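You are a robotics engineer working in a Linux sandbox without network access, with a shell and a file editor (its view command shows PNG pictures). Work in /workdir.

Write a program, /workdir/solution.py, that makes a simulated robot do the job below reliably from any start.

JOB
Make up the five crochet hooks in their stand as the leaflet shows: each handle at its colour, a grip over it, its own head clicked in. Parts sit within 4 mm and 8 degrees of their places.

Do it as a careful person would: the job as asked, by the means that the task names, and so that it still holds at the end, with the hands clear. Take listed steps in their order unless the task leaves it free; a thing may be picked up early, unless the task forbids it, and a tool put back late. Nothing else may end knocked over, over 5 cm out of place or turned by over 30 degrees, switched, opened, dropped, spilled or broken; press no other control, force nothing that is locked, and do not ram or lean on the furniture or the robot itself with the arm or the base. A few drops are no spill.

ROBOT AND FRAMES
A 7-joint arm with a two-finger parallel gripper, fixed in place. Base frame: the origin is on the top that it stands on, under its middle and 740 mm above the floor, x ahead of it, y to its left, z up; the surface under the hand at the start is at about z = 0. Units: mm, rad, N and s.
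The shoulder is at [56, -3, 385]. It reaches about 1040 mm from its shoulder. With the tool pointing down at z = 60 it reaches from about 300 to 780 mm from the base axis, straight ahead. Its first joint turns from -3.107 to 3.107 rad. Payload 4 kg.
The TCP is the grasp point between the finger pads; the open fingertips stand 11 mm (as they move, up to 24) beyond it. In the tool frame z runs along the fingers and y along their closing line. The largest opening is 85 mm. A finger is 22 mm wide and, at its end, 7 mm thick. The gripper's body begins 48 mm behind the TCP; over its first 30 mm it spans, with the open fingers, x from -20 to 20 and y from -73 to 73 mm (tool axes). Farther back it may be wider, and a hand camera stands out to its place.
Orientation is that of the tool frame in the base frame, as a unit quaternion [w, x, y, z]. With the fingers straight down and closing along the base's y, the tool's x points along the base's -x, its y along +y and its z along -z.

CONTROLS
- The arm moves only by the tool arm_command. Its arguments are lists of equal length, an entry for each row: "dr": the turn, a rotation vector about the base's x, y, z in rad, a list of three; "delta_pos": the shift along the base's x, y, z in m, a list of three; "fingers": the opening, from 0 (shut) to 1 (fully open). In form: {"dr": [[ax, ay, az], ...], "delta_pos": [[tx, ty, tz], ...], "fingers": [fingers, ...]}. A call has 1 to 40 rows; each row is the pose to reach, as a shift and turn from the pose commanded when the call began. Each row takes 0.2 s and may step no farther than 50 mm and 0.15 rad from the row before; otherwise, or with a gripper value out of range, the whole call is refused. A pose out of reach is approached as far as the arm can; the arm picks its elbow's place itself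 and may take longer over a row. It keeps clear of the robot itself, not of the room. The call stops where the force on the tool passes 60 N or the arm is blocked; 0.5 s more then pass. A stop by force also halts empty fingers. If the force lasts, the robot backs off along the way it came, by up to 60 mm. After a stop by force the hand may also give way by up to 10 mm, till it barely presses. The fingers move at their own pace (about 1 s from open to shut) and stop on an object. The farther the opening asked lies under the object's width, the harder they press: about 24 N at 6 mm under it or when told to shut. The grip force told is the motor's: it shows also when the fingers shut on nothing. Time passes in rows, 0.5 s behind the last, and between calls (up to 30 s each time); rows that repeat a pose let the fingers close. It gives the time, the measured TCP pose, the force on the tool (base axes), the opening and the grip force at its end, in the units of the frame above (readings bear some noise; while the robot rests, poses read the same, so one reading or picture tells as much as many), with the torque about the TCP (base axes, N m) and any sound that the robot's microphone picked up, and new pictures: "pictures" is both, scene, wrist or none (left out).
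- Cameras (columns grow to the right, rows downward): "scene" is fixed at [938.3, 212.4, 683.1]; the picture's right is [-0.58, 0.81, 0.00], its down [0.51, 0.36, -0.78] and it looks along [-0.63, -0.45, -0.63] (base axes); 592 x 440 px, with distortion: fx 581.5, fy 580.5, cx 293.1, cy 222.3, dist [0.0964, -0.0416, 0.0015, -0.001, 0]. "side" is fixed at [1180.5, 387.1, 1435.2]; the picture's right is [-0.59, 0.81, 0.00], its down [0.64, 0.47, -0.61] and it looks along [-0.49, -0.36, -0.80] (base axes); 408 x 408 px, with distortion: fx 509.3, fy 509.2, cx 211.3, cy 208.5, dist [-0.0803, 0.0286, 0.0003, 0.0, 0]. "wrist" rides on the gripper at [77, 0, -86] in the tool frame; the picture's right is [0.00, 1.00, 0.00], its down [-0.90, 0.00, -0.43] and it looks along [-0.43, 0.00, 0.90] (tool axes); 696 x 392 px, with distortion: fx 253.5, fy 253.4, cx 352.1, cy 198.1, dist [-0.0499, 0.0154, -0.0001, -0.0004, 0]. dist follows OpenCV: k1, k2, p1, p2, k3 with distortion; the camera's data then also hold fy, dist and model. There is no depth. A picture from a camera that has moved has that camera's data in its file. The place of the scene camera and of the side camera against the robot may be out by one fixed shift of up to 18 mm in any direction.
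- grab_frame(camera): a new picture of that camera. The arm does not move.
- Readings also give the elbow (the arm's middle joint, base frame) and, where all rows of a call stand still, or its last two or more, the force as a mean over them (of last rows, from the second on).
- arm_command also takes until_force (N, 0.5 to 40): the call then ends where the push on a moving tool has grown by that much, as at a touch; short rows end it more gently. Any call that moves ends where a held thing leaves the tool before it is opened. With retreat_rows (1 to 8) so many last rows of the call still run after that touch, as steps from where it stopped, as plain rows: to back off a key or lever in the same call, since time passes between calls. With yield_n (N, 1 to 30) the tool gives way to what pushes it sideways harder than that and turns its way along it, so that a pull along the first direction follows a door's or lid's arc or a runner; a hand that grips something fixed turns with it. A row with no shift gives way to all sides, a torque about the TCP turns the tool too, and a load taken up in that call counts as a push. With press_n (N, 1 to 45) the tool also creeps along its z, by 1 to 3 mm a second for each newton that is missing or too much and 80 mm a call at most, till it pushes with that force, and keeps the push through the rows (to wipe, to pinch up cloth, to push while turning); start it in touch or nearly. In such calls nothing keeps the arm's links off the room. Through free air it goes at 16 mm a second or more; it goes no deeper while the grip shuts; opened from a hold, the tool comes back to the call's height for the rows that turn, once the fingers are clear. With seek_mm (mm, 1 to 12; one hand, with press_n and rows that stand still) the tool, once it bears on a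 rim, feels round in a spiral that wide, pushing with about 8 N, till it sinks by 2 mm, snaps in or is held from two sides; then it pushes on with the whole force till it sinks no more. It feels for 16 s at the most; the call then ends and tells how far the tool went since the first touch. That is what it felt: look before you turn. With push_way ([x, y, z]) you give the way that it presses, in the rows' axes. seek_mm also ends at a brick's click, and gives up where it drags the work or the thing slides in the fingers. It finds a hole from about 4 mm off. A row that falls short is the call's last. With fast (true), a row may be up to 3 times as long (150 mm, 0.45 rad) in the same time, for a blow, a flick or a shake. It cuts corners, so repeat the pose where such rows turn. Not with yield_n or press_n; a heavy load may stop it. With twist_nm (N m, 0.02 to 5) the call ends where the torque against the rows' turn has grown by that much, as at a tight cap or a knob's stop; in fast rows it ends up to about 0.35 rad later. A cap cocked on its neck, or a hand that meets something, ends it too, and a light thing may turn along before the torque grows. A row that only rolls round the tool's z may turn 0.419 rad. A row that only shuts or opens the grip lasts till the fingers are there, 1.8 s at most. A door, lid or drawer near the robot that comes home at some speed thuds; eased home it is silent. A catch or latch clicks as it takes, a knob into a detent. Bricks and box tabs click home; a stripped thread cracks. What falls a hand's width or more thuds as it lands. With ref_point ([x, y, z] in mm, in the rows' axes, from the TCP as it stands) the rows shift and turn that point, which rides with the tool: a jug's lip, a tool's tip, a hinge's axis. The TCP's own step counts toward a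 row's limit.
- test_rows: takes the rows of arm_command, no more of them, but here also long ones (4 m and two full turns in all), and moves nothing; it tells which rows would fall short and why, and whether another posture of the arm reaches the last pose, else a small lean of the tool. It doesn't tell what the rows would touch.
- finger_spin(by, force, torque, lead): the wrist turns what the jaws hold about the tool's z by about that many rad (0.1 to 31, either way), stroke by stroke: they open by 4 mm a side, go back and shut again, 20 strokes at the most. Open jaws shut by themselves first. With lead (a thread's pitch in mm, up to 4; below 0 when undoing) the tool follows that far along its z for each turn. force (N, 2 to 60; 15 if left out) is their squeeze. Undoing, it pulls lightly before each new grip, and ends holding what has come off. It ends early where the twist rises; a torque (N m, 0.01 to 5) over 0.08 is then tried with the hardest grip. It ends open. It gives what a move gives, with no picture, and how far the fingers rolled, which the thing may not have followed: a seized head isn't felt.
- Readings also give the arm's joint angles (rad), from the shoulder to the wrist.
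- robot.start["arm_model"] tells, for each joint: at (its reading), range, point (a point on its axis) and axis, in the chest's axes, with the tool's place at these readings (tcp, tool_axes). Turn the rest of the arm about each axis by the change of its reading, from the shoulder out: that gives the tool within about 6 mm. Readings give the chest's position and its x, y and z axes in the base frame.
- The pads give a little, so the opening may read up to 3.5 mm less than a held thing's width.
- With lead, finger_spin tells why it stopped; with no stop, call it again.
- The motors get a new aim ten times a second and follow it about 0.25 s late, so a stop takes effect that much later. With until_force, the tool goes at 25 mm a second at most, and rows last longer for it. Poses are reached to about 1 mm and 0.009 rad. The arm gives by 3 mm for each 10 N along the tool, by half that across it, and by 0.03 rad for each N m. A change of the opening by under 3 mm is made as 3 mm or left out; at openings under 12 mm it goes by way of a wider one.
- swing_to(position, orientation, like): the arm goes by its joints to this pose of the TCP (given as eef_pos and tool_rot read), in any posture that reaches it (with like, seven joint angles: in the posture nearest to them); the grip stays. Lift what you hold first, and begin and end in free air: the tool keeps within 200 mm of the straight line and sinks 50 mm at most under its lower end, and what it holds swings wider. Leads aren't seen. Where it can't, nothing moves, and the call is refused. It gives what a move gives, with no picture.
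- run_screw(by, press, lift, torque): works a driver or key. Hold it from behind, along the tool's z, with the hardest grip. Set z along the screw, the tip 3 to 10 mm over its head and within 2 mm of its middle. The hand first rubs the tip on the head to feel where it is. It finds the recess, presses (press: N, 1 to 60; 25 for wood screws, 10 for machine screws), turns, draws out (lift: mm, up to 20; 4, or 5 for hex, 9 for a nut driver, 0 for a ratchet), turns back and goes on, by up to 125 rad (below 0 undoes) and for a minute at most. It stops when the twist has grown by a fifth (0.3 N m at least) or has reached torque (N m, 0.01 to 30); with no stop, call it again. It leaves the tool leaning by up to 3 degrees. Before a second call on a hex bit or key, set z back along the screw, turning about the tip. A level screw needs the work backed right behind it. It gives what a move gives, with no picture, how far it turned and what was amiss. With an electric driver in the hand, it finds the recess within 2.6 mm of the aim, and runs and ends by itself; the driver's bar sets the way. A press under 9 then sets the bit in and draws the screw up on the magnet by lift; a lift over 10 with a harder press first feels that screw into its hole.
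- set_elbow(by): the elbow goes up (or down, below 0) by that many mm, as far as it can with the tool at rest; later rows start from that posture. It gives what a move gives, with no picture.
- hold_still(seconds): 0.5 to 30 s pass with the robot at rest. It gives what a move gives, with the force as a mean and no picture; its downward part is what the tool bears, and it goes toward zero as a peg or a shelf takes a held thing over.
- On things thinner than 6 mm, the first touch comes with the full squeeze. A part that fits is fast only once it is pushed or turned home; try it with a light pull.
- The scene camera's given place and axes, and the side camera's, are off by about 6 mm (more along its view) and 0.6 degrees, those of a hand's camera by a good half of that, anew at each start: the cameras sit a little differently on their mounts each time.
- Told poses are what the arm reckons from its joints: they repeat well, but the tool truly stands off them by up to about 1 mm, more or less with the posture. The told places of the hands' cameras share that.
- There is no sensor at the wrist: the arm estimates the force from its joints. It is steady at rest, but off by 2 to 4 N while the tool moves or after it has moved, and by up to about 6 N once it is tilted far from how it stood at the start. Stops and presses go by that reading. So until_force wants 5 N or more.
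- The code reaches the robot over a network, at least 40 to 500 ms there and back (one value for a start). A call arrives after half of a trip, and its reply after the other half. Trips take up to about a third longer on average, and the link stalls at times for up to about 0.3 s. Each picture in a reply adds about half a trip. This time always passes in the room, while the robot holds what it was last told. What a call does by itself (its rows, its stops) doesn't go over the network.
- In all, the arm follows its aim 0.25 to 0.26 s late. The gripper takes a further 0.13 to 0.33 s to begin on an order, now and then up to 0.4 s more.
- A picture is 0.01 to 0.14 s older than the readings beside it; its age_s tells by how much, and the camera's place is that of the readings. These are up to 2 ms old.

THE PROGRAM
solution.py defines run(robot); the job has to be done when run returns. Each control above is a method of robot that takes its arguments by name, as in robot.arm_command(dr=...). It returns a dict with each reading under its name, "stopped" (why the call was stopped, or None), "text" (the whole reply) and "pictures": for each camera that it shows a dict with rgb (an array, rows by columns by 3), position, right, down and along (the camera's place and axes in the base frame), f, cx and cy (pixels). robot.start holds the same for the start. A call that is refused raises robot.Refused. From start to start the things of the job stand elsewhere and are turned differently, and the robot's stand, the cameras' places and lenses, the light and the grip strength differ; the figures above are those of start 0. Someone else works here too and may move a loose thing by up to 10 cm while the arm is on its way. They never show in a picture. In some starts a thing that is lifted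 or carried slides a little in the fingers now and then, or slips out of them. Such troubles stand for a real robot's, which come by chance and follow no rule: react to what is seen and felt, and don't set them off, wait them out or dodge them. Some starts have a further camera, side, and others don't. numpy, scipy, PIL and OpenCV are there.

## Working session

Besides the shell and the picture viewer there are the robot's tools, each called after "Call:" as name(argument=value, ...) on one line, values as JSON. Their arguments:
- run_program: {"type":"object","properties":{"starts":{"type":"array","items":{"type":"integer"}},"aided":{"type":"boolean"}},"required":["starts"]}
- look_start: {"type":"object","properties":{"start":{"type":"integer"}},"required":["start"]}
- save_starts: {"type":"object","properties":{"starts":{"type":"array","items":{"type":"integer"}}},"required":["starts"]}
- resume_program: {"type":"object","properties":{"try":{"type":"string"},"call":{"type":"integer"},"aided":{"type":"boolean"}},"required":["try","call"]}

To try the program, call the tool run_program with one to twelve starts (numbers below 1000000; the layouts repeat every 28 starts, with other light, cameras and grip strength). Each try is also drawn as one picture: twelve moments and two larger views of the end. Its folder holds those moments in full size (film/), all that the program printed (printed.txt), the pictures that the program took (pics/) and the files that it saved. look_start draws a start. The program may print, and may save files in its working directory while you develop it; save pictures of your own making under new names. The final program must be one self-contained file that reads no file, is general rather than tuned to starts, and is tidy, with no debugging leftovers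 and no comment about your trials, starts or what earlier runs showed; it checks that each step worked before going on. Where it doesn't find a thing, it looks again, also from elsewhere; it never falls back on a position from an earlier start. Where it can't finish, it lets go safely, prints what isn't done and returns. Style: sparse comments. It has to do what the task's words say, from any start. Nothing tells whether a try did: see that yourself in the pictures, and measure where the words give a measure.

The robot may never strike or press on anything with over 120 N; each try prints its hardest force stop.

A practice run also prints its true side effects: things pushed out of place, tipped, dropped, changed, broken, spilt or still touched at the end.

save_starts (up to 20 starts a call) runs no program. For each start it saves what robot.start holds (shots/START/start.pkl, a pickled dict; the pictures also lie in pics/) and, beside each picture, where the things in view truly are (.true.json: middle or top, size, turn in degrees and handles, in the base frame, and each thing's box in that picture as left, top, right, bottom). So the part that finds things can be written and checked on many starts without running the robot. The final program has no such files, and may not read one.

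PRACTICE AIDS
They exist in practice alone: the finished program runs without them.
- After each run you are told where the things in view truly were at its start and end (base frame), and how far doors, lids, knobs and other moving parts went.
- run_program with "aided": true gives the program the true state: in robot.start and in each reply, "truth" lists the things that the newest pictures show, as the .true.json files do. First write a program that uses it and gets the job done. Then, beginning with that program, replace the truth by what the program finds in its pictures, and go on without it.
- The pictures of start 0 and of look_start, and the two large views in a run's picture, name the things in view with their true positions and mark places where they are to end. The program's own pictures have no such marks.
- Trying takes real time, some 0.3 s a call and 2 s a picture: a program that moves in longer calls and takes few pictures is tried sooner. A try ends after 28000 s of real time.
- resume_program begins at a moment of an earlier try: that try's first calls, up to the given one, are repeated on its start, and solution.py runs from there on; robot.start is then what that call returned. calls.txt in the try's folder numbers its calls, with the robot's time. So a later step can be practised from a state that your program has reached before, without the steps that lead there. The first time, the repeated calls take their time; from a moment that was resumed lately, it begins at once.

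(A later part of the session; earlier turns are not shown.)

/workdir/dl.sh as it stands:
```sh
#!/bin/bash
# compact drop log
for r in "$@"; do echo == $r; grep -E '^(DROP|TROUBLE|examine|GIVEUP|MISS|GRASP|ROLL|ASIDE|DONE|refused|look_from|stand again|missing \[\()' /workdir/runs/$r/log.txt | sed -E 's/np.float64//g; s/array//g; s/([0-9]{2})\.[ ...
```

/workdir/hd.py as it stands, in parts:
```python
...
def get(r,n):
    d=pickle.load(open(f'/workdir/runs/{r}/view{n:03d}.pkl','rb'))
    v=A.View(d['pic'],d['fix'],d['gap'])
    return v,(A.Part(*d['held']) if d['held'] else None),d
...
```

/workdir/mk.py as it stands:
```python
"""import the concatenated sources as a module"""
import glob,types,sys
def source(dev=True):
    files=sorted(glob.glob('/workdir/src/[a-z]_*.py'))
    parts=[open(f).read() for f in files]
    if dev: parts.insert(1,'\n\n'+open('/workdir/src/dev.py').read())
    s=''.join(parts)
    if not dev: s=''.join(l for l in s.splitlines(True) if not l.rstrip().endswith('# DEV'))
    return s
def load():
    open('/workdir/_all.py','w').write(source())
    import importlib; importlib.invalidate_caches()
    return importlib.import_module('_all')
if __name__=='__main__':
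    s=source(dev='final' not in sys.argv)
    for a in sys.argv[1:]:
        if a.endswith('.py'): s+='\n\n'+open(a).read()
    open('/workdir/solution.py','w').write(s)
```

Call:
run_program(starts=[54,55,56,57,58,59,60,61,62,63,64,65])

```text
start 54: the program ran to its end; ended at 801 s after 350 calls; force stops 0; side effects: none; picture: runs/023_start54/film.png
truly, at the start (base frame, mm): hook stand middle [214.0, -457.0, 17.0], turned 138.0 degrees; green hook handle middle [430.0, -458.0, 49.0], turned 147.0 degrees; rubber grip middle [408.0, -574.0, 20.0], turned -67.0 degrees; red hook handle middle [346.0, -404.0, 49.0], turned 147.0 degrees; rubber grip middle [259.0, -617.0, 20.0], turned 131.0 degrees; blue hook handle middle [514.0, -513.0, 49.0], turned 147.0 degrees; rubber grip middle [51.0, -367.0, 20.0], turned 123.0 degrees; purple hook handle middle [388.0, -431.0, 49.0], turned 147.0 degrees; rubber grip middle [-11.0, -321.0, 20.0], turned -31.0 degrees; yellow hook handle middle [472.0, -485.0, 49.0], turned 147.0 degrees; rubber grip middle [-28.0, -256.0, 20.0], turned 121.0 degrees; green hook head middle [118.0, -227.0, 44.0], turned 132.0 degrees; red hook head middle [219.0, -338.0, 44.0], turned 132.0 degrees; blue hook head middle [85.0, -190.0, 44.0], turned 132.0 degrees; purple hook head middle [185.0, -301.0, 44.0], turned 132.0 degrees; yellow hook head middle [152.0, -264.0, 44.0], turned 132.0 degrees
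truly, at the end (base frame, mm): hook stand middle [214.0, -457.0, 17.0], turned 138.0 degrees; green hook handle middle [291.0, -526.0, 55.0], turned 147.0 degrees; rubber grip middle [253.0, -491.0, 78.0], turned -68.0 degrees; red hook handle middle [252.0, -492.0, 55.0], turned 147.0 degrees; rubber grip middle [292.0, -526.0, 78.0], turned 132.0 degrees; blue hook handle middle [214.0, -457.0, 55.0], turned 147.0 degrees; rubber grip middle [137.0, -387.0, 78.0], turned 123.0 degrees; purple hook handle middle [175.0, -422.0, 55.0], turned 147.0 degrees; rubber grip middle [176.0, -422.0, 78.0], turned 6.0 degrees; yellow hook handle middle [137.0, -387.0, 55.0], turned 139.0 degrees; rubber grip middle [214.0, -457.0, 78.0], turned 179.0 degrees; green hook head middle [291.0, -526.0, 120.0], turned 140.0 degrees; red hook head middle [252.0, -492.0, 120.0], turned 132.0 degrees; blue hook head middle [213.0, -457.0, 120.0], turned 169.0 degrees; purple hook head middle [175.0, -422.0, 120.0], turned 125.0 degrees; yellow hook head middle [137.0, -387.0, 120.0], turned 154.0 degrees

start 55: the program ran to its end; ended at 890 s after 255 calls; force stops 0; side effects: none; picture: runs/023_start55/film.png
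truly, at the start (base frame, mm): hook stand middle [403.0, -294.0, 17.0], turned -165.0 degrees; green hook handle middle [457.0, -78.0, 49.0], turned -177.0 degrees; rubber grip middle [597.0, -185.0, 20.0], turned 165.0 degrees; red hook handle middle [358.0, -84.0, 49.0], turned -177.0 degrees; rubber grip middle [613.0, -272.0, 20.0], turned -33.0 degrees; blue hook handle middle [557.0, -73.0, 49.0], turned -177.0 degrees; rubber grip middle [189.0, -387.0, 20.0], turned 29.0 degrees; purple hook handle middle [408.0, -81.0, 49.0], turned -177.0 degrees; rubber grip middle [133.0, -332.0, 20.0], turned -152.0 degrees; yellow hook handle middle [507.0, -76.0, 49.0], turned -177.0 degrees; rubber grip middle [65.0, -183.0, 20.0], turned 163.0 degrees; green hook head middle [240.0, -175.0, 44.0], turned -180.0 degrees; red hook head middle [390.0, -174.0, 44.0], turned -180.0 degrees; blue hook head middle [190.0, -175.0, 44.0], turned -180.0 degrees; purple hook head middle [340.0, -175.0, 44.0], turned -180.0 degrees; yellow hook head middle [290.0, -175.0, 44.0], turned -180.0 degrees
truly, at the end (base frame, mm): hook stand middle [403.0, -294.0, 17.0], turned -165.0 degrees; green hook handle middle [503.0, -267.0, 55.0], turned 175.0 degrees; rubber grip middle [597.0, -185.0, 20.0], turned 165.0 degrees; red hook handle middle [453.0, -281.0, 55.0], turned -156.0 degrees; rubber grip middle [613.0, -272.0, 20.0], turned -33.0 degrees; blue hook handle middle [424.0, -216.0, 8.0], turned -100.0 degrees; rubber grip middle [189.0, -387.0, 20.0], turned 29.0 degrees; purple hook handle middle [353.0, -307.0, 55.0], turned 176.0 degrees; rubber grip middle [133.0, -332.0, 20.0], turned -152.0 degrees; yellow hook handle middle [302.0, -321.0, 55.0], turned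 177.0 degrees; rubber grip middle [65.0, -183.0, 20.0], turned 163.0 degrees; green hook head middle [240.0, -175.0, 44.0], turned -180.0 degrees; red hook head middle [390.0, -174.0, 44.0], turned -180.0 degrees; blue hook head middle [190.0, -175.0, 44.0], turned -180.0 degrees; purple hook head middle [340.0, -175.0, 44.0], turned -180.0 degrees; yellow hook head middle [290.0, -175.0, 44.0], turned -180.0 degrees
Not done: the handle of the blue hook.
Not done: the grip of the green hook.
Not done: the grip of the red hook.
Not done: the grip of the blue hook.
Not done: the grip of the purple hook.
Not done: the grip of the yellow hook.
Not done: the head of the green hook.
Not done: the head of the red hook.
Not done: the head of the blue hook.
Not done: the head of the purple hook.
Not done: the head of the yellow hook.

start 56: the program ran to its end; ended at 636 s after 342 calls; force stops 0; side effects: none; picture: runs/023_start56/film.png
truly, at the start (base frame, mm): hook stand middle [387.0, -309.0, 17.0], turned -177.0 degrees; green hook handle middle [531.0, -174.0, 49.0], turned -173.0 degrees; rubber grip middle [699.0, -252.0, 20.0], turned -168.0 degrees; red hook handle middle [432.0, -186.0, 49.0], turned -173.0 degrees; rubber grip middle [566.0, -269.0, 20.0], turned 18.0 degrees; blue hook handle middle [630.0, -163.0, 49.0], turned -173.0 degrees; rubber grip middle [185.0, -332.0, 20.0], turned 68.0 degrees; purple hook handle middle [481.0, -180.0, 49.0], turned -173.0 degrees; rubber grip middle [133.0, -269.0, 20.0], turned 156.0 degrees; yellow hook handle middle [581.0, -169.0, 49.0], turned -173.0 degrees; rubber grip middle [155.0, -375.0, 20.0], turned 159.0 degrees; green hook head middle [201.0, -131.0, 44.0],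 turned 162.0 degrees; red hook head middle [344.0, -177.0, 44.0], turned 162.0 degrees; blue hook head middle [153.0, -116.0, 44.0], turned 162.0 degrees; purple hook head middle [296.0, -162.0, 44.0], turned 162.0 degrees; yellow hook head middle [249.0, -146.0, 44.0], turned 162.0 degrees
truly, at the end (base frame, mm): hook stand middle [387.0, -309.0, 17.0], turned -177.0 degrees; green hook handle middle [491.0, -303.0, 55.0], turned -174.0 degrees; rubber grip middle [439.0, -307.0, 78.0], turned 175.0 degrees; red hook handle middle [439.0, -306.0, 55.0], turned -173.0 degrees; rubber grip middle [491.0, -303.0, 78.0], turned 21.0 degrees; blue hook handle middle [387.0, -309.0, 55.0], turned -172.0 degrees; rubber grip middle [334.0, -312.0, 78.0], turned 105.0 degrees; purple hook handle middle [335.0, -312.0, 55.0], turned -172.0 degrees; rubber grip middle [387.0, -309.0, 78.0], turned -129.0 degrees; yellow hook handle middle [283.0, -314.0, 55.0], turned 172.0 degrees; rubber grip middle [283.0, -315.0, 78.0], turned -161.0 degrees; green hook head middle [491.0, -303.0, 120.0], turned 170.0 degrees; red hook head middle [439.0, -306.0, 120.0], turned 155.0 degrees; blue hook head middle [387.0, -309.0, 120.0], turned 125.0 degrees; purple hook head middle [335.0, -312.0, 120.0], turned 162.0 degrees; yellow hook head middle [283.0, -314.0, 120.0], turned -160.0 degrees

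start 57: the program ran to its end; ended at 737 s after 361 calls; force stops 0; side effects: none; picture: runs/023_start57/film.png
truly, at the start (base frame, mm): hook stand middle [224.0, -498.0, 17.0], turned 144.0 degrees; green hook handle middle [438.0, -463.0, 49.0], turned 117.0 degrees; rubber grip middle [417.0, -665.0, 20.0], turned -160.0 degrees; red hook handle middle [393.0, -374.0, 49.0], turned 117.0 degrees; rubber grip middle [348.0, -617.0, 20.0], turned 135.0 degrees; blue hook handle middle [484.0, -552.0, 49.0], turned 117.0 degrees; rubber grip middle [39.0, -408.0, 20.0], turned 44.0 degrees; purple hook handle middle [416.0, -418.0, 49.0], turned 117.0 degrees; rubber grip middle [112.0, -365.0, 20.0], turned 137.0 degrees; yellow hook handle middle [461.0, -508.0, 49.0], turned 117.0 degrees; rubber grip middle [72.0, -307.0, 20.0], turned -75.0 degrees; green hook head middle [239.0, -212.0, 44.0], turned 115.0 degrees; red hook head middle [303.0, -348.0, 44.0], turned 115.0 degrees; blue hook head middle [218.0, -167.0, 44.0], turned 115.0 degrees; purple hook head middle [282.0, -302.0, 44.0], turned 115.0 degrees; yellow hook head middle [261.0, -257.0, 44.0], turned 115.0 degrees
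truly, at the end (base frame, mm): hook stand middle [224.0, -498.0, 17.0], turned 144.0 degrees; green hook handle middle [308.0, -559.0, 55.0], turned 117.0 degrees; rubber grip middle [266.0, -528.0, 78.0], turned -160.0 degrees; red hook handle middle [266.0, -528.0, 55.0], turned 116.0 degrees; rubber grip middle [308.0, -559.0, 78.0], turned 135.0 degrees; blue hook handle middle [225.0, -498.0, 55.0], turned 117.0 degrees; rubber grip middle [182.0, -466.0, 78.0], turned 85.0 degrees; purple hook handle middle [182.0, -467.0, 55.0], turned 116.0 degrees; rubber grip middle [140.0, -436.0, 78.0], turned 138.0 degrees; yellow hook handle middle [140.0, -436.0, 55.0], turned 116.0 degrees; rubber grip middle [225.0, -497.0, 78.0], turned -29.0 degrees; green hook head middle [308.0, -559.0, 120.0], turned 137.0 degrees; red hook head middle [266.0, -528.0, 120.0], turned 107.0 degrees; blue hook head middle [225.0, -498.0, 120.0], turned 123.0 degrees; purple hook head middle [182.0, -467.0, 120.0], turned 108.0 degrees; yellow hook head middle [140.0, -436.0, 120.0], turned 130.0 degrees

start 58: the program ran to its end; ended at 689 s after 349 calls; force stops 0; side effects: none; picture: runs/023_start58/film.png
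truly, at the start (base frame, mm): hook stand middle [125.0, -490.0, 17.0], turned 129.0 degrees; green hook handle middle [363.0, -487.0, 49.0], turned 147.0 degrees; rubber grip middle [196.0, -704.0, 20.0], turned 86.0 degrees; red hook handle middle [279.0, -433.0, 49.0], turned 147.0 degrees; rubber grip middle [234.0, -632.0, 20.0], turned -20.0 degrees; blue hook handle middle [447.0, -541.0, 49.0], turned 147.0 degrees; rubber grip middle [20.0, -338.0, 20.0], turned -161.0 degrees; purple hook handle middle [321.0, -460.0, 49.0], turned 147.0 degrees; rubber grip middle [-28.0, -281.0, 20.0], turned 102.0 degrees; yellow hook handle middle [405.0, -514.0, 49.0], turned 147.0 degrees; rubber grip middle [-69.0, -342.0, 20.0], turned 90.0 degrees; green hook head middle [67.0, -258.0, 44.0], turned 139.0 degrees; red hook head middle [181.0, -356.0, 44.0], turned 139.0 degrees; blue hook head middle [29.0, -226.0, 44.0], turned 139.0 degrees; purple hook head middle [143.0, -323.0, 44.0], turned 139.0 degrees; yellow hook head middle [105.0, -291.0, 44.0], turned 139.0 degrees
truly, at the end (base frame, mm): hook stand middle [125.0, -490.0, 17.0], turned 129.0 degrees; green hook handle middle [191.0, -570.0, 55.0], turned 147.0 degrees; rubber grip middle [157.0, -529.0, 78.0], turned 95.0 degrees; red hook handle middle [157.0, -530.0, 55.0], turned 147.0 degrees; rubber grip middle [191.0, -571.0, 78.0], turned -20.0 degrees; blue hook handle middle [125.0, -489.0, 55.0], turned 148.0 degrees; rubber grip middle [91.0, -449.0, 78.0], turned -132.0 degrees; purple hook handle middle [92.0, -449.0, 55.0], turned 147.0 degrees; rubber grip middle [125.0, -489.0, 78.0], turned 156.0 degrees; yellow hook handle middle [59.0, -409.0, 55.0], turned 124.0 degrees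; rubber grip middle [59.0, -409.0, 78.0], turned 127.0 degrees; green hook head middle [191.0, -570.0, 120.0], turned 139.0 degrees; red hook head middle [157.0, -530.0, 120.0], turned 139.0 degrees; blue hook head middle [125.0, -489.0, 120.0], turned -175.0 degrees; purple hook head middle [92.0, -449.0, 120.0], turned 132.0 degrees; yellow hook head middle [59.0, -409.0, 120.0], turned 169.0 degrees

start 59: the program ran to its end; ended at 695 s after 352 calls; force stops 0; side effects: none; picture: runs/023_start59/film.png
truly, at the start (base frame, mm): hook stand middle [420.0, -295.0, 17.0], turned -175.0 degrees; green hook handle middle [600.0, -133.0, 49.0], turned 155.0 degrees; rubber grip middle [788.0, -353.0, 20.0], turned 93.0 degrees; red hook handle middle [509.0, -91.0, 49.0], turned 155.0 degrees; rubber grip middle [605.0, -273.0, 20.0], turned -140.0 degrees; blue hook handle middle [691.0, -174.0, 49.0], turned 155.0 degrees; rubber grip middle [235.0, -286.0, 20.0], turned -104.0 degrees; purple hook handle middle [554.0, -112.0, 49.0], turned 155.0 degrees; rubber grip middle [219.0, -337.0, 20.0], turned -151.0 degrees; yellow hook handle middle [645.0, -153.0, 49.0], turned 155.0 degrees; rubber grip middle [166.0, -454.0, 20.0], turned 170.0 degrees; green hook head middle [248.0, -171.0, 44.0], turned -177.0 degrees; red hook head middle [398.0, -162.0, 44.0], turned -177.0 degrees; blue hook head middle [198.0, -174.0, 44.0], turned -177.0 degrees; purple hook head middle [348.0, -165.0, 44.0], turned -177.0 degrees; yellow hook head middle [298.0, -168.0, 44.0], turned -177.0 degrees
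truly, at the end (base frame, mm): hook stand middle [420.0, -295.0, 17.0], turned -175.0 degrees; green hook handle middle [523.0, -286.0, 55.0], turned 155.0 degrees; rubber grip middle [471.0, -291.0, 78.0], turned 138.0 degrees; red hook handle middle [471.0, -291.0, 55.0], turned 155.0 degrees; rubber grip middle [523.0, -287.0, 78.0], turned -139.0 degrees; blue hook handle middle [419.0, -295.0, 55.0], turned 155.0 degrees; rubber grip middle [367.0, -299.0, 78.0], turned -74.0 degrees; purple hook handle middle [368.0, -299.0, 55.0], turned 155.0 degrees; rubber grip middle [315.0, -304.0, 78.0], turned -153.0 degrees; yellow hook handle middle [315.0, -304.0, 55.0], turned 148.0 degrees; rubber grip middle [419.0, -295.0, 78.0], turned 163.0 degrees; green hook head middle [523.0, -286.0, 120.0], turned -172.0 degrees; red hook head middle [471.0, -290.0, 120.0], turned 176.0 degrees; blue hook head middle [419.0, -295.0, 120.0], turned -124.0 degrees; purple hook head middle [368.0, -299.0, 120.0], turned 176.0 degrees; yellow hook head middle [315.0, -304.0, 120.0], turned -139.0 degrees

start 60: the program ran to its end; ended at 660 s after 343 calls; force stops 0; side effects: none; picture: runs/023_start60/film.png
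truly, at the start (base frame, mm): hook stand middle [337.0, -353.0, 17.0], turned 165.0 degrees; green hook handle middle [487.0, -194.0, 49.0], turned 179.0 degrees; rubber grip middle [559.0, -373.0, 20.0], turned 66.0 degrees; red hook handle middle [387.0, -192.0, 49.0], turned 179.0 degrees; rubber grip middle [530.0, -297.0, 20.0], turned -96.0 degrees; blue hook handle middle [587.0, -196.0, 49.0], turned 179.0 degrees; rubber grip middle [140.0, -382.0, 20.0], turned 78.0 degrees; purple hook handle middle [437.0, -193.0, 49.0], turned 179.0 degrees; rubber grip middle [89.0, -416.0, 20.0], turned -27.0 degrees; yellow hook handle middle [537.0, -195.0, 49.0], turned 179.0 degrees; rubber grip middle [82.0, -286.0, 20.0], turned 149.0 degrees; green hook head middle [147.0, -216.0, 44.0], turned -172.0 degrees; red hook head middle [295.0, -194.0, 44.0], turned -172.0 degrees; blue hook head middle [97.0, -223.0, 44.0], turned -172.0 degrees; purple hook head middle [246.0, -201.0, 44.0], turned -172.0 degrees; yellow hook head middle [196.0, -209.0, 44.0], turned -172.0 degrees
truly, at the end (base frame, mm): hook stand middle [337.0, -353.0, 17.0], turned 165.0 degrees; green hook handle middle [437.0, -379.0, 55.0], turned 171.0 degrees; rubber grip middle [387.0, -365.0, 78.0], turned 66.0 degrees; red hook handle middle [387.0, -365.0, 55.0], turned 179.0 degrees; rubber grip middle [438.0, -379.0, 78.0], turned -95.0 degrees; blue hook handle middle [338.0, -352.0, 55.0], turned 179.0 degrees; rubber grip middle [287.0, -339.0, 78.0], turned 99.0 degrees; purple hook handle middle [287.0, -339.0, 55.0], turned 172.0 degrees; rubber grip middle [237.0, -326.0, 78.0], turned -4.0 degrees; yellow hook handle middle [236.0, -326.0, 55.0], turned 171.0 degrees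; rubber grip middle [338.0, -352.0, 78.0], turned -144.0 degrees; green hook head middle [437.0, -379.0, 120.0], turned -165.0 degrees; red hook head middle [387.0, -365.0, 120.0], turned -180.0 degrees; blue hook head middle [337.0, -352.0, 120.0], turned -104.0 degrees; purple hook head middle [287.0, -339.0, 120.0], turned -179.0 degrees; yellow hook head middle [237.0, -326.0, 120.0], turned -142.0 degrees

start 61: the program ran to its end; ended at 775 s after 370 calls; force stops 0; side effects: none; picture: runs/023_start61/film.png
truly, at the start (base frame, mm): hook stand middle [172.0, -453.0, 17.0], turned 142.0 degrees; green hook handle middle [367.0, -333.0, 49.0], turned 125.0 degrees; rubber grip middle [420.0, -691.0, 20.0], turned -171.0 degrees; red hook handle middle [310.0, -251.0, 49.0], turned 125.0 degrees; rubber grip middle [365.0, -529.0, 20.0], turned -55.0 degrees; blue hook handle middle [425.0, -415.0, 49.0], turned 125.0 degrees; rubber grip middle [76.0, -302.0, 20.0], turned 171.0 degrees; purple hook handle middle [339.0, -292.0, 49.0], turned 125.0 degrees; rubber grip middle [21.0, -324.0, 20.0], turned 147.0 degrees; yellow hook handle middle [396.0, -374.0, 49.0], turned 125.0 degrees; rubber grip middle [-28.0, -279.0, 20.0], turned 88.0 degrees; green hook head middle [135.0, -268.0, 44.0], turned 141.0 degrees; red hook head middle [251.0, -364.0, 44.0], turned 141.0 degrees; blue hook head middle [96.0, -237.0, 44.0], turned 141.0 degrees; purple hook head middle [212.0, -332.0, 44.0], turned 141.0 degrees; yellow hook head middle [173.0, -300.0, 44.0], turned 141.0 degrees
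truly, at the end (base frame, mm): hook stand middle [172.0, -453.0, 17.0], turned 142.0 degrees; green hook handle middle [254.0, -516.0, 55.0], turned 126.0 degrees; rubber grip middle [213.0, -484.0, 78.0], turned -134.0 degrees; red hook handle middle [213.0, -484.0, 55.0], turned 118.0 degrees; rubber grip middle [254.0, -515.0, 78.0], turned -54.0 degrees; blue hook handle middle [172.0, -452.0, 55.0], turned 125.0 degrees; rubber grip middle [131.0, -420.0, 78.0], turned -128.0 degrees; purple hook handle middle [131.0, -420.0, 55.0], turned 117.0 degrees; rubber grip middle [172.0, -452.0, 78.0], turned -86.0 degrees; yellow hook handle middle [89.0, -388.0, 55.0], turned 111.0 degrees; rubber grip middle [90.0, -388.0, 78.0], turned 144.0 degrees; green hook head middle [254.0, -516.0, 120.0], turned 148.0 degrees; red hook head middle [213.0, -484.0, 120.0], turned 133.0 degrees; blue hook head middle [172.0, -453.0, 120.0], turned -174.0 degrees; purple hook head middle [131.0, -420.0, 120.0], turned 133.0 degrees; yellow hook head middle [89.0, -388.0, 120.0], turned 170.0 degrees

start 62: the program ran to its end; ended at 923 s after 449 calls; force stops 0; side effects: none; picture: runs/023_start62/film.png
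truly, at the start (base frame, mm): hook stand middle [737.0, 250.0, 17.0], turned -127.0 degrees; green hook handle middle [602.0, 398.0, 49.0], turned -132.0 degrees; rubber grip middle [823.0, 500.0, 20.0], turned 155.0 degrees; red hook handle middle [535.0, 324.0, 49.0], turned -132.0 degrees; rubber grip middle [922.0, 285.0, 20.0], turned 57.0 degrees; blue hook handle middle [669.0, 472.0, 49.0], turned -132.0 degrees; rubber grip middle [565.0, 125.0, 20.0], turned 0.0 degrees; purple hook handle middle [568.0, 361.0, 49.0], turned -132.0 degrees; rubber grip middle [650.0, 77.0, 20.0], turned -170.0 degrees; yellow hook handle middle [636.0, 435.0, 49.0], turned -132.0 degrees; rubber grip middle [570.0, 50.0, 20.0], turned -109.0 degrees; green hook head middle [506.0, 194.0, 44.0], turned -135.0 degrees; red hook head middle [612.0, 301.0, 44.0], turned -135.0 degrees; blue hook head middle [470.0, 159.0, 44.0], turned -135.0 degrees; purple hook head middle [576.0, 265.0, 44.0], turned -135.0 degrees; yellow hook head middle [541.0, 230.0, 44.0], turned -135.0 degrees
truly, at the end (base frame, mm): hook stand middle [737.0, 250.0, 17.0], turned -127.0 degrees; green hook handle middle [800.0, 334.0, 55.0], turned -136.0 degrees; rubber grip middle [800.0, 333.0, 78.0], turned 105.0 degrees; red hook handle middle [768.0, 291.0, 55.0], turned -169.0 degrees; rubber grip middle [768.0, 291.0, 78.0], turned -55.0 degrees; blue hook handle middle [737.0, 250.0, 55.0], turned -124.0 degrees; rubber grip middle [706.0, 208.0, 78.0], turned 29.0 degrees; purple hook handle middle [706.0, 208.0, 55.0], turned -132.0 degrees; rubber grip middle [674.0, 167.0, 78.0], turned -146.0 degrees; yellow hook handle middle [675.0, 166.0, 55.0], turned -139.0 degrees; rubber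 grip middle [737.0, 249.0, 78.0], turned -112.0 degrees; green hook head middle [801.0, 335.0, 120.0], turned 78.0 degrees; red hook head middle [768.0, 292.0, 120.0], turned -142.0 degrees; blue hook head middle [737.0, 250.0, 120.0], turned 90.0 degrees; purple hook head middle [706.0, 208.0, 120.0], turned -135.0 degrees; yellow hook head middle [675.0, 166.0, 120.0], turned -135.0 degrees

start 63: the program ran to its end; ended at 641 s after 341 calls; force stops 0; side effects: none; picture: runs/023_start63/film.png
truly, at the start (base frame, mm): hook stand middle [432.0, -268.0, 17.0], turned -179.0 degrees; green hook handle middle [564.0, -84.0, 49.0], turned -176.0 degrees; rubber grip middle [728.0, -107.0, 20.0], turned -48.0 degrees; red hook handle middle [464.0, -91.0, 49.0], turned -176.0 degrees; rubber grip middle [492.0, -150.0, 20.0], turned 161.0 degrees; blue hook handle middle [663.0, -77.0, 49.0], turned -176.0 degrees; rubber grip middle [211.0, -274.0, 20.0], turned 168.0 degrees; purple hook handle middle [514.0, -88.0, 49.0], turned -176.0 degrees; rubber grip middle [192.0, -231.0, 20.0], turned 170.0 degrees; yellow hook handle middle [613.0, -81.0, 49.0], turned -176.0 degrees; rubber grip middle [123.0, -248.0, 20.0], turned 149.0 degrees; green hook head middle [228.0, -114.0, 44.0], turned -159.0 degrees; red hook head middle [367.0, -59.0, 44.0], turned -159.0 degrees; blue hook head middle [181.0, -133.0, 44.0], turned -159.0 degrees; purple hook head middle [321.0, -78.0, 44.0], turned -159.0 degrees; yellow hook head middle [274.0, -96.0, 44.0], turned -159.0 degrees
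truly, at the end (base frame, mm): hook stand middle [432.0, -268.0, 17.0], turned -179.0 degrees; green hook handle middle [535.0, -267.0, 55.0], turned -176.0 degrees; rubber grip middle [535.0, -267.0, 78.0], turned -48.0 degrees; red hook handle middle [483.0, -267.0, 55.0], turned 177.0 degrees; rubber grip middle [483.0, -268.0, 78.0], turned 109.0 degrees; blue hook handle middle [431.0, -268.0, 55.0], turned -175.0 degrees; rubber grip middle [328.0, -270.0, 78.0], turned -153.0 degrees; purple hook handle middle [379.0, -269.0, 55.0], turned 176.0 degrees; rubber grip middle [379.0, -269.0, 78.0], turned -137.0 degrees; yellow hook handle middle [327.0, -270.0, 55.0], turned 169.0 degrees; rubber grip middle [431.0, -269.0, 78.0], turned -136.0 degrees; green hook head middle [535.0, -267.0, 120.0], turned -166.0 degrees; red hook head middle [483.0, -267.0, 120.0], turned -166.0 degrees; blue hook head middle [432.0, -268.0, 120.0], turned 156.0 degrees; purple hook head middle [379.0, -269.0, 120.0], turned -174.0 degrees; yellow hook head middle [327.0, -269.0, 120.0], turned -136.0 degrees

start 64: the program ran to its end; ended at 748 s after 359 calls; force stops 0; side effects: none; picture: runs/023_start64/film.png
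truly, at the start (base frame, mm): hook stand middle [667.0, -312.0, 17.0], turned -5.0 degrees; green hook handle middle [735.0, -97.0, 49.0], turned -178.0 degrees; rubber grip middle [962.0, -346.0, 20.0], turned -95.0 degrees; red hook handle middle [635.0, -100.0, 49.0], turned -178.0 degrees; rubber grip middle [909.0, -240.0, 20.0], turned 38.0 degrees; blue hook handle middle [835.0, -94.0, 49.0], turned -178.0 degrees; rubber grip middle [403.0, -262.0, 20.0], turned 169.0 degrees; purple hook handle middle [685.0, -98.0, 49.0], turned -178.0 degrees; rubber grip middle [388.0, -416.0, 20.0], turned -162.0 degrees; yellow hook handle middle [785.0, -96.0, 49.0], turned -178.0 degrees; rubber grip middle [461.0, -278.0, 20.0], turned -149.0 degrees; green hook head middle [450.0, -185.0, 44.0], turned -176.0 degrees; red hook head middle [600.0, -173.0, 44.0], turned -176.0 degrees; blue hook head middle [400.0, -188.0, 44.0], turned -176.0 degrees; purple hook head middle [550.0, -177.0, 44.0], turned -176.0 degrees; yellow hook head middle [500.0, -181.0, 44.0], turned -176.0 degrees
truly, at the end (base frame, mm): hook stand middle [667.0, -312.0, 17.0], turned -5.0 degrees; green hook handle middle [564.0, -304.0, 55.0], turned -178.0 degrees; rubber grip middle [719.0, -317.0, 78.0], turned -169.0 degrees; red hook handle middle [615.0, -308.0, 55.0], turned -178.0 degrees; rubber grip middle [771.0, -320.0, 78.0], turned -13.0 degrees; blue hook handle middle [667.0, -312.0, 55.0], turned -172.0 degrees; rubber grip middle [667.0, -311.0, 78.0], turned -123.0 degrees; purple hook handle middle [719.0, -317.0, 55.0], turned 174.0 degrees; rubber grip middle [615.0, -308.0, 78.0], turned -163.0 degrees; yellow hook handle middle [771.0, -321.0, 55.0],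 turned -178.0 degrees; rubber grip middle [563.0, -304.0, 78.0], turned -147.0 degrees; green hook head middle [564.0, -303.0, 120.0], turned 180.0 degrees; red hook head middle [615.0, -308.0, 120.0], turned 177.0 degrees; blue hook head middle [667.0, -312.0, 120.0], turned -108.0 degrees; purple hook head middle [719.0, -317.0, 120.0], turned -48.0 degrees; yellow hook head middle [771.0, -321.0, 120.0], turned 64.0 degrees

start 65: the program ran to its end; ended at 650 s after 344 calls; force stops 0; side effects: none; picture: runs/023_start65/film.png
truly, at the start (base frame, mm): hook stand middle [443.0, -374.0, 17.0], turned -175.0 degrees; green hook handle middle [547.0, -122.0, 49.0], turned -177.0 degrees; rubber grip middle [788.0, -243.0, 20.0], turned -91.0 degrees; red hook handle middle [447.0, -128.0, 49.0], turned -177.0 degrees; rubber grip middle [665.0, -272.0, 20.0], turned 72.0 degrees; blue hook handle middle [647.0, -117.0, 49.0], turned -177.0 degrees; rubber grip middle [244.0, -398.0, 20.0], turned 72.0 degrees; purple hook handle middle [497.0, -125.0, 49.0], turned -177.0 degrees; rubber grip middle [272.0, -310.0, 20.0], turned 136.0 degrees; yellow hook handle middle [597.0, -120.0, 49.0], turned -177.0 degrees; rubber grip middle [161.0, -423.0, 20.0], turned -151.0 degrees; green hook head middle [205.0, -236.0, 44.0], turned 179.0 degrees; red hook head middle [355.0, -238.0, 44.0], turned 179.0 degrees; blue hook head middle [155.0, -236.0, 44.0], turned 179.0 degrees; purple hook head middle [305.0, -237.0, 44.0], turned 179.0 degrees; yellow hook head middle [255.0, -237.0, 44.0], turned 179.0 degrees
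truly, at the end (base frame, mm): hook stand middle [443.0, -374.0, 17.0], turned -175.0 degrees; green hook handle middle [546.0, -365.0, 55.0], turned -176.0 degrees; rubber grip middle [494.0, -370.0, 78.0], turned -75.0 degrees; red hook handle middle [495.0, -370.0, 55.0], turned -178.0 degrees; rubber grip middle [546.0, -365.0, 78.0], turned 72.0 degrees; blue hook handle middle [443.0, -374.0, 55.0], turned -176.0 degrees; rubber grip middle [391.0, -378.0, 78.0], turned 102.0 degrees; purple hook handle middle [391.0, -378.0, 55.0], turned -176.0 degrees; rubber grip middle [442.0, -374.0, 78.0], turned -177.0 degrees; yellow hook handle middle [339.0, -383.0, 55.0], turned -175.0 degrees; rubber grip middle [339.0, -383.0, 78.0], turned -121.0 degrees; green hook head middle [547.0, -365.0, 120.0], turned -121.0 degrees; red hook head middle [495.0, -370.0, 120.0], turned 179.0 degrees; blue hook head middle [443.0, -374.0, 120.0], turned -108.0 degrees; purple hook head middle [391.0, -378.0, 120.0], turned 179.0 degrees; yellow hook head middle [339.0, -383.0, 120.0], turned -128.0 degrees
```

```bash
cd /workdir; f(){ sed -E 's/ q \[.*//; s/np.float64//g; s/ +/ /g' | cut -c1-170; }; python3 st.py '023*' | grep -v start55 | f; bash dl.sh 023_start55 023_start62 | cut -c1-1800
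```

```text
023_start57 TROUBLE a grip is no longer where it was
023_start61 TROUBLE a grip is not in the hand
023_start62 TROUBLE a grip is not in the hand
023_start62 examine a grip share 0.46 score 0.46 [823.19 236.27 10.7 ] [-0.55 0.83 -0. ]
023_start62 TROUBLE a grip is not in the hand
023_start62 look_from the arm finds no way there
023_start62 look_from the arm finds no way there
023_start62 examine a grip share 0.58 score 0.58 [811.3 214.82 10.7 ] [-0.2 -0.98 0. ]
check grip n= 12 [-0.01 -0. 0.7 0.82 0.83]
check handle n= 51 [-0.02 -0.02 0.9 0.94 0.97]
check head n= 55 [0.86 0.89 0.94 0.97 0.98]
cost n=174 [ 0.03 0.04 0.7 2.59 11.94]
enter grip n= 57 [-0.5 -0.32 0. 0.42 0.7 ]
enter handle n= 59 [-0.6 -0.41 0.1 0.4 0.6 ]
enter head n= 55 [0.2 0.47 0.8 1.2 1.3 ]
fitted grip n= 55 [0.05 0.25 0.64 1.45 2.43]
fitted handle n= 59 [0.04 0.19 0.64 1.07 1.2 ]
fitted head n= 55 [0.06 0.19 0.49 1.12 2.55]
grip force n= 58 [2.9 3.66 5.1 7.19 7.7 ]
grip gap n= 58 [19.1 19.1 19.6 20.1 20.4]
home grip n= 55 [-1.2 -0.9 -0.4 0.23 2.7 ]
home handle n= 59 [-0.9 -0.4 0.1 0.62 1.8 ]
labels n=342 [0. 0.9 0.96 0.98 0.98]
score grip n=228 [0. 0.68 0.92 0.96 0.96]
score handle n=236 [0.73 0.84 0.95 0.97 0.97]
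score head n=165 [0.93 0.96 0.97 0.97 0.97]
share grip n=228 [0. 0.64 0.8 1. 1. ]
share handle n=236 [0.55 0.64 0.83 0.94 0.99]
share head n=165 [0.49 0.62 0.84 0.96 0.99]
slides n= 9 [-3.5 -2.9 2.25 3.4 3.5 ]
stand share n=342 [0.69 0.85 0.94 0.99 1. ]
== 023_start55
examine blue handle 0.76 0.76 [415 -214 8.] [-0.98 0.18 -0.];GRASP yellow handle [507 -75 58] cost 0.27 tilt -0 o 27;GRASP green handle [457 -77 58] cost 0.31 tilt -6 o 27;GRASP purple handle [407 -80 58] cost 0.34 tilt -6 o 27;GRASP red handle [357 -83 58] cost 0.59 tilt -12 o 27;ROLL blue handle [415 -214 8.] None 0 [];TROUBLE blue handle can't be got at;examine blue handle 0.79 0.79 [415 -214 8.] [-0.98 0.18 -0.];ROLL blue handle [415 -214 8.] None 0 [];TROUBLE blue handle can't be got at;examine blue handle 0.75 0.75 [415 -214 8.] [-0.98 0.18 0.];ROLL blue handle [415 -214 8.] None 0 [];TROUBLE blue handle can't be got at;examine blue handle 0.77 0.77 [415 -214 8.] [-0.98 0.18 -0.];ROLL blue handle [415 -214 8.] None 0 [];TROUBLE blue handle can't be got at;examine blue handle 0.78 0.78 [415 -214 8.] [-0.98 0.18 -0.];ROLL blue handle [415 -214 8.] None 0 [];TROUBLE blue handle can't be got at;examine blue handle 0.73 0.73 [415 -214 8.] [-0.98 0.18 -0.];ROLL blue handle [415 -214 8.] None 0 [];TROUBLE blue handle can't be got at;examine blue handle 0.78 0.78 [415 -214 8.] [-0.98 0.18 -0.];ROLL blue handle [415 -214 8.] None 0 [];TROUBLE blue handle can't be got at;examine blue handle 0.74 0.74 [415 -214 8.] [-0.98 0.18 -0.];
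== 023_start62
examine a grip 0.46 0.46 [823 236 10] [-0.55 0.83 -0.];GRASP a grip [821 500 19] cost 3.28 tilt 42 o 38;GRASP a grip [823 236 10] cost 11 tilt 18 o 56;      2 look_from arm finds no way there;examine a grip 0.58 0.58 [811 214 10] [-0.2 -0.98 0.];GRASP a grip [811 214 10] cost 5.55 tilt -30 o 38;GRASP purple head [574 265 29] cost 0.90 tilt -0 o 32;GRASP yellow head [539 229 29] cost 0.83 tilt -0 o 32;GRASP blue head [468 158 29] cost 1.17 tilt -6 o 32;GRASP red head [610 300 29] cost 1.64 tilt -12 o 32;GRASP green head [504 194 29] cost 2.54 tilt -24 o 32;
```

```bash
cd /workdir; ls runs/023_start55 | grep -c view; ls runs/023_start55/film | head -3; python3 - <<'EOF'
import cv2,numpy as np,glob
from hd import get
ims=[get('023_start55',n)[0].rgb for n in (1,10,11)]
import re
fs=sorted(glob.glob('/workdir/runs/023_start55/film/*'))
e=cv2.imread(fs[-1])[...,::-1]; print(fs[-1],e.shape); e=cv2.resize(e,(int(392*e.shape[1]/e.shape[0]),392)); e=cv2.copyMakeBorder(e,0,0,0,696-e.shape[1],0) if e.shape[1]<696 else e[:,:696]
cv2.imwrite('v/m.png',np.vstack([np.hstack(ims[:2]),np.hstack([ims[2],e])]).astype(np.uint8)[...,::-1])
EOF
grep -E '^(search handle blue|calibrated|VIEW|examine)' runs/023_start55/log.txt | head -20 | cut -c1-200 | tr '\n' ';'; cat gu.py
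```

```text
95
00_0s.png
01_32s.png
02_60s.png
/workdir/runs/023_start55/film/11_890s.png (400, 640, 3)
VIEW 1;VIEW 2;VIEW 3;VIEW 4;VIEW 5;VIEW 6;VIEW 7;VIEW 8;VIEW 9;calibrated [-2.09 -2.92  5.61] [-0.11 -0.13  0.05] 0.9288925191358088 [ 402.99 -294.12   -2.88] [ 440.11 -443.93    3.22];search handle blue [6] True [(0.86, [557.0, -73.0, 58.0]), (0.3, [554.0, -81.0, 58.0])];VIEW 10;VIEW 11;VIEW 12;VIEW 13;VIEW 14;VIEW 15;VIEW 16;VIEW 17;search handle blue [6] True [];"""load a give-up state"""
import pickle,numpy as np,mk,types,glob
A=mk.load(); A.log=lambda *a:None
def job(f):
    d=pickle.load(open(f,'rb'))
    j=A.Job(types.SimpleNamespace(start=d['start']))
    j.loose=[A.Part(*p) for p in d['loose']]; j.fitted=set(d['fitted']); j.racks=d['racks']; j.stand=d['stand']; j.leaflet=d['leaflet']
    return j
if __name__=='__main__':
  for f in sorted(glob.glob('/workdir/runs/016*/giveup*.pkl')):
    j=job(f); kind=f.split('_')[-1][:-5]
    for p in j.loose:
        if p.kind==kind and not p.stands:
            room=j.room(p.middle); az=np.arctan2(p.axis[1],p.axis[0])
            print(f[14:],p,p.middle.round(),p.axis.round(2),'r %.0f'%np.hypot(*p.middle[:2]),'axis-radial %.0f'%np.degrees(A.wrap(az-j.arm.model.bearing(p.middle))))
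            for h in (0,np.pi):
                t=np.radians(A.span(66,12)); fr=A.tool_frame(az+h+0*t,t); pl=j.grasp_point(p,fr)
                print('  strain',j.arm.strain(pl,fr,(0,60,120)).round(1))
                print('  free  ',room.clearance(A.hand_balls(A.KINDS[kind]['width']+7),pl,fr).round(0))
                print('  onward',np.array([min(j.placings(j.in_hand(p,a,b),k)[1].min() for k in j.open_hooks(kind)) for a,b in zip(pl,fr)]).round(1))
```

View /workdir/v/m.png

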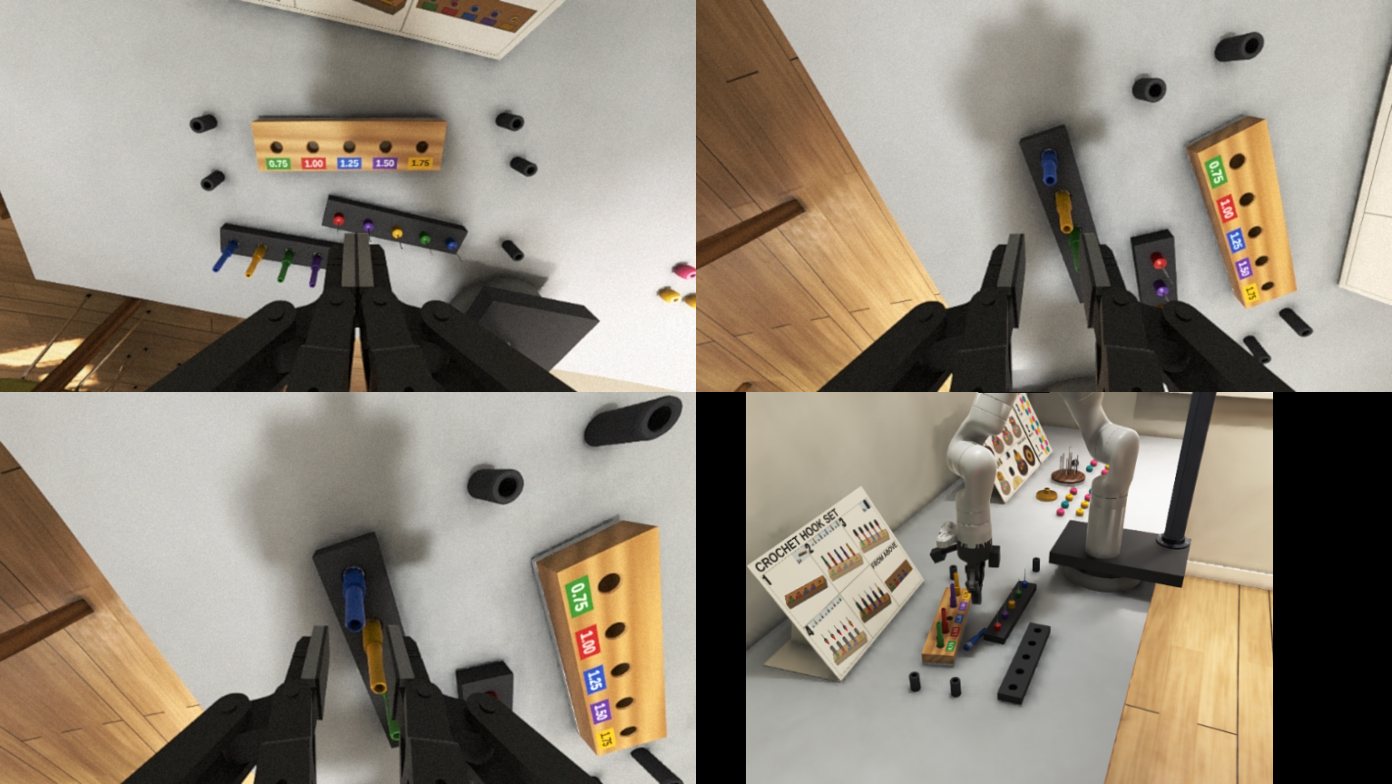

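```bash
cd /workdir; f(){ sed -E 's/ q \[.*//; s/np.float64//g; s/ +/ /g; s/; the commanded.*one//' | cut -c1-200; }; grep -H -B1 'left the tool' runs/02[23]*/log.txt | f; cat t13.py | head -40
```

```text
runs/022_start42/log.txt- . 350.6 move [ 496.7 -462.9 40.3] {'until_force': 12} -> [496.4, -462.9, 40.0] F [0.7, 0.3, -0.3] gap 37.2 
runs/022_start42/log.txt: . 353.0 move [ 496.7 -462.9 40.3] -> [496.5, -462.9, 40.2] stopped in row 1: the held thing left the tool F [0.8, -0.2, -0.3] gap 18.2 
--
runs/022_start44/log.txt- . 498.5 move [ 137.9 -265.2 159.4] -> [138.1, -265.3, 159.9] F [1.3, -2.6, 0.9] gap 19.7 
runs/022_start44/log.txt: . 500.8 swing [ 470.6 -292. 181.4] [-0.54 0.89 -0. 1.26 0.13 1.28 0.36] -> [291.1, -325.5, 165.7] the held thing left the tool F [-0.5, -1.2, -0.7] gap 18.0 {'heard': 'thud'}
--
runs/022_start46/log.txt- . 394.8 move [816.1 44.3 39.9] {'until_force': 12} -> [815.9, 44.5, 39.7] F [-1.5, -0.8, 0.7] gap 37.3 
runs/022_start46/log.txt: . 398.5 move [816.1 44.3 39.9] -> [815.9, 44.5, 39.7] stopped in row 1: the held thing left the tool F [-1.3, -0.9, 0.6] gap 20.5 
--
runs/022_start46/log.txt- . 448.2 move [353.4 75.7 39.4] -> [353.1, 76.0, 39.3] F [-1.0, -0.5, 0.9] gap 18.4 
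runs/022_start46/log.txt: . 449.3 move [353.4 75.7 39.4] -> [353.0, 76.0, 39.3] stopped in row 3: the held thing left the tool F [-1.0, -0.5, 0.8] gap 20.8 
--
runs/022_start47/log.txt- . 261.3 move [ 329.9 -583.7 40.3] -> [329.6, -583.7, 40.6] F [-1.2, -1.5, -0.8] gap 18.8 
runs/022_start47/log.txt: . 262.5 move [ 329.9 -583.7 40.3] -> [329.6, -583.9, 40.8] stopped in row 3: the held thing left the tool F [-0.8, -1.3, -0.6] gap 19.6 
--
runs/022_start48/log.txt- . 302.2 move [ 362.4 -582.7 40.3] {'until_force': 12} -> [362.4, -582.8, 40.1] F [-0.3, -1.9, 0.9] gap 37.5 
runs/022_start48/log.txt: . 304.6 move [ 362.4 -582.7 40.3] -> [362.4, -582.5, 40.0] stopped in row 1: the held thing left the tool F [-0.6, -2.5, 1.1] gap 20.4 
runs/022_start48/log.txt: . 306.3 move [ 362.4 -582.7 40.3] -> [362.3, -582.4, 39.9] stopped in row 1: the held thing left the tool F [-0.5, -1.9, 1.0] gap 21.6 
--
runs/022_start48/log.txt- . 402.2 move [ 420.7 -660.5 39.9] {'until_force': 12} -> [420.5, -660.1, 39.5] F [1.7, -1.5, 2.5] gap 37.2 
runs/022_start48/log.txt: . 404.8 move [ 420.7 -660.5 39.9] -> [420.7, -660.2, 39.7] stopped in row 1: the held thing left the tool F [1.8, -1.4, 2.3] gap 20.4 
runs/022_start48/log.txt: . 406.6 move [ 420.7 -660.5 39.9] -> [420.6, -660.2, 39.6] stopped in row 1: the held thing left the tool F [1.6, -1.5, 2.3] gap 24.1 
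--
runs/022_start53/log.txt- . 400.3 move [ -22.6 -365.7 40.2] {'until_force': 12} -> [-22.6, -365.6, 40.2] F [0.0, -0.8, 0.3] gap 38.0 
runs/022_start53/log.txt: . 402.7 move [ -22.6 -365.7 40.2] -> [-22.4, -365.4, 40.0] stopped in row 1: the held thing left the tool F [0.0, -0.9, 0.6] gap 19.6 
runs/022_start53/log.txt: . 404.0 move [ -22.6 -365.7 40.2] -> [-22.3, -365.4, 39.9] stopped in row 1: the held thing left the tool F [0.1, -0.8, 0.4] gap 21.6 
--
runs/023_start54/log.txt- . 365.0 move [ 408.2 -573.7 40.3] {'until_force': 12} -> [408.3, -573.7, 40.4] F [1.4, 0.4, 1.0] gap 37.2 
runs/023_start54/log.txt: . 367.6 move [ 408.2 -573.7 40.3] -> [408.2, -573.8, 40.6] stopped in row 1: the held thing left the tool F [1.2, 0.4, 1.2] gap 21.1 
runs/023_start54/log.txt: . 369.1 move [ 408.2 -573.7 40.3] -> [408.2, -573.6, 40.2] stopped in row 1: the held thing left the tool F [1.2, -0.6, 0.9] gap 19.6 
runs/023_start54/log.txt: . 370.6 move [ 408.2 -573.7 40.3] -> [408.3, -573.6, 40.2] stopped in row 1: the held thing left the tool F [0.6, -1.3, 1.1] gap 20.8 
--
runs/023_start55/log.txt- . 90.7 move [557.3 -72.9 208.5] -> [557.1, -72.7, 209.1] F [-1.0, 2.8, -1.2] gap 10.9 
runs/023_start55/log.txt: . 93.2 swing [ 388.6 -290.3 207.5] [-0.72 0.55 -0. 1.82 0. 0.77 0.46] -> [455.2, -235.2, 207.8] the held thing left the tool F [1.3, 0.3, 0.4] gap 0.0 {'heard': 'thud'}
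--
runs/023_start58/log.txt- . 268.5 move [ 233.7 -632.4 40.2] {'until_force': 12} -> [233.6, -631.8, 39.9] F [-0.3, -1.0, 0.8] gap 37.6 
runs/023_start58/log.txt: . 270.8 move [ 233.7 -632.4 40.2] -> [233.5, -631.8, 40.1] stopped in row 1: the held thing left the tool F [-0.4, -1.0, 0.4] gap 19.9 
--
runs/023_start58/log.txt- . 311.4 move [ 195.7 -702.3 40.2] {'until_force': 12} -> [195.7, -702.0, 39.7] F [-1.9, -2.0, -0.3] gap 37.2 
runs/023_start58/log.txt: . 313.6 move [ 195.7 -702.3 40.2] -> [195.7, -702.0, 39.8] stopped in row 1: the held thing left the tool F [-1.9, -1.8, -0.5] gap 19.9 
--
runs/023_start58/log.txt- . 356.9 move [ -70.7 -345.9 39.9] -> [-70.7, -345.5, 39.6] F [-0.7, 0.0, 1.5] gap 18.8 
runs/023_start58/log.txt: . 357.8 move [ -70.7 -345.9 39.9] -> [-70.8, -345.4, 39.5] stopped in row 3: the held thing left the tool F [-1.2, 0.2, 2.3] gap 20.7 
--
runs/023_start58/log.txt- . 437.4 move [ -29.3 -286.4 39.4] -> [-29.4, -285.9, 39.9] F [0.0, -0.5, 1.5] gap 18.8 
runs/023_start58/log.txt: . 438.5 move [ -29.3 -286.4 39.4] -> [-29.5, -285.8, 39.9] stopped in row 3: the held thing left the tool F [-0.1, -0.4, 1.3] gap 20.3 
--
runs/023_start60/log.txt- . 262.0 move [ 529.8 -296.7 40.3] {'until_force': 12} -> [529.5, -296.6, 40.0] F [0.1, -1.0, -0.7] gap 37.6 
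runs/023_start60/log.txt: . 264.2 move [ 529.8 -296.7 40.3] -> [529.5, -296.6, 40.1] stopped in row 1: the held thing left the tool F [-0.1, -0.7, -0.8] gap 20.0 
--
runs/023_start60/log.txt- . 341.9 move [ 89. -416.8 40.2] {'until_force': 12} -> [89.6, -416.6, 40.4] F [0.0, -1.0, -1.6] gap 37.6 
runs/023_start60/log.txt: . 344.3 move [ 89. -416.8 40.2] -> [89.5, -416.7, 40.3] stopped in row 1: the held thing left the tool F [0.3, -1.0, -1.5] gap 20.8 
--
runs/023_start61/log.txt- . 317.9 move [ 20.8 -328.5 64.9] -> [20.9, -328.4, 64.8] F [0.6, -0.3, -1.0] gap 19.4 
runs/023_start61/log.txt: . 319.2 move [ 20.8 -328.5 159.9] -> [20.8, -328.6, 159.0] stopped in row 3: the held thing left the tool F [2.2, -0.4, -0.6] gap 16.7 
--
runs/023_start61/log.txt- . 474.6 move [ 74.8 -308.6 39.3] -> [74.8, -308.5, 39.4] F [1.1, 0.3, 1.1] gap 17.9 
runs/023_start61/log.txt: . 475.3 move [ 74.8 -308.6 39.3] -> [74.9, -308.5, 39.4] stopped in row 1: the held thing left the tool F [0.9, 0.4, 1.2] gap 20.1 
runs/023_start61/log.txt: . 476.9 move [ 74.8 -308.6 39.3] -> [74.8, -308.6, 39.4] stopped in row 3: the held thing left the tool F [1.2, 0.3, 1.3] gap 27.0 
--
runs/023_start62/log.txt- . 398.2 move [788.4 338.1 138.6] {'until_force': 10} -> [788.1, 338.3, 138.0] F [-0.4, -1.7, 2.4] gap 19.2 
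runs/023_start62/log.txt: . 399.4 move [788.4 338.1 126.6] {'until_force': 12} -> [789.2, 337.9, 130.7] stopped in row 5: the held thing left the tool F [-0.8, -0.9, 1.7] gap 18.0 
--
runs/023_start62/log.txt-closed 20.4 6.3
runs/023_start62/log.txt: . 536.1 move [818.4 240.4 53.1] -> [817.7, 240.3, 46.2] stopped in row 4: the held thing left the tool F [-1.0, -1.4, 0.8] gap 19.2 
import mk,numpy as np,tr
A=mk.load(); A.log=lambda *a:None
for i in range(28):
    S=tr.start(i); T=tr.truth(i)
    st=[t for t in T if t['name']=='hook stand'][0]; pose=np.r_[st['centre'][:2],np.radians(st['yaw'])]
    V=[A.View(p,gap=85 if n=='wrist' else None) for n,p in S['pictures'].items()]
    L,s=A.find_leaflet(V,A.leaflet_guesses(pose))
    G=np.array([t['centre'] for t in T if t['name']!='hook stand'])
    loc=(G-A.at(L,0))@A.about(2,L[2]); u,v=loc[:,0],loc[:,1]
    wall=200-0.45*np.maximum(abs(u)-210,0)-v
    k=wall.argmin()
    print(i,'leaflet yaw %.0f score %.2f'%(np.degrees(L[2]),s),L[:2].round(),'stand-leaf yaw %.0f'%np.degrees(A.wrap(2*(pose[2]-L[2]))/2),'min wall %.0f at u %.0f v %.0f'%(wall[k],u[k],v[k]),'far %.0f'%np.hypot(*(G[:,:2]-pose[:2]).T).max(), 'robot wall %.0f'%((lambda l:200-0.45*max(abs(l[0])-210,0)-l[1])((np.array([60,0,0])-A.at(L,0))@A.about(2,L[2]))), 'start %.0f'%((lambda l:200-0.45*max(abs(l[0])-210,0)-l[1])((np.array(S['eef_pos'])-A.at(L,0))@A.about(2,L[2]))))
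```

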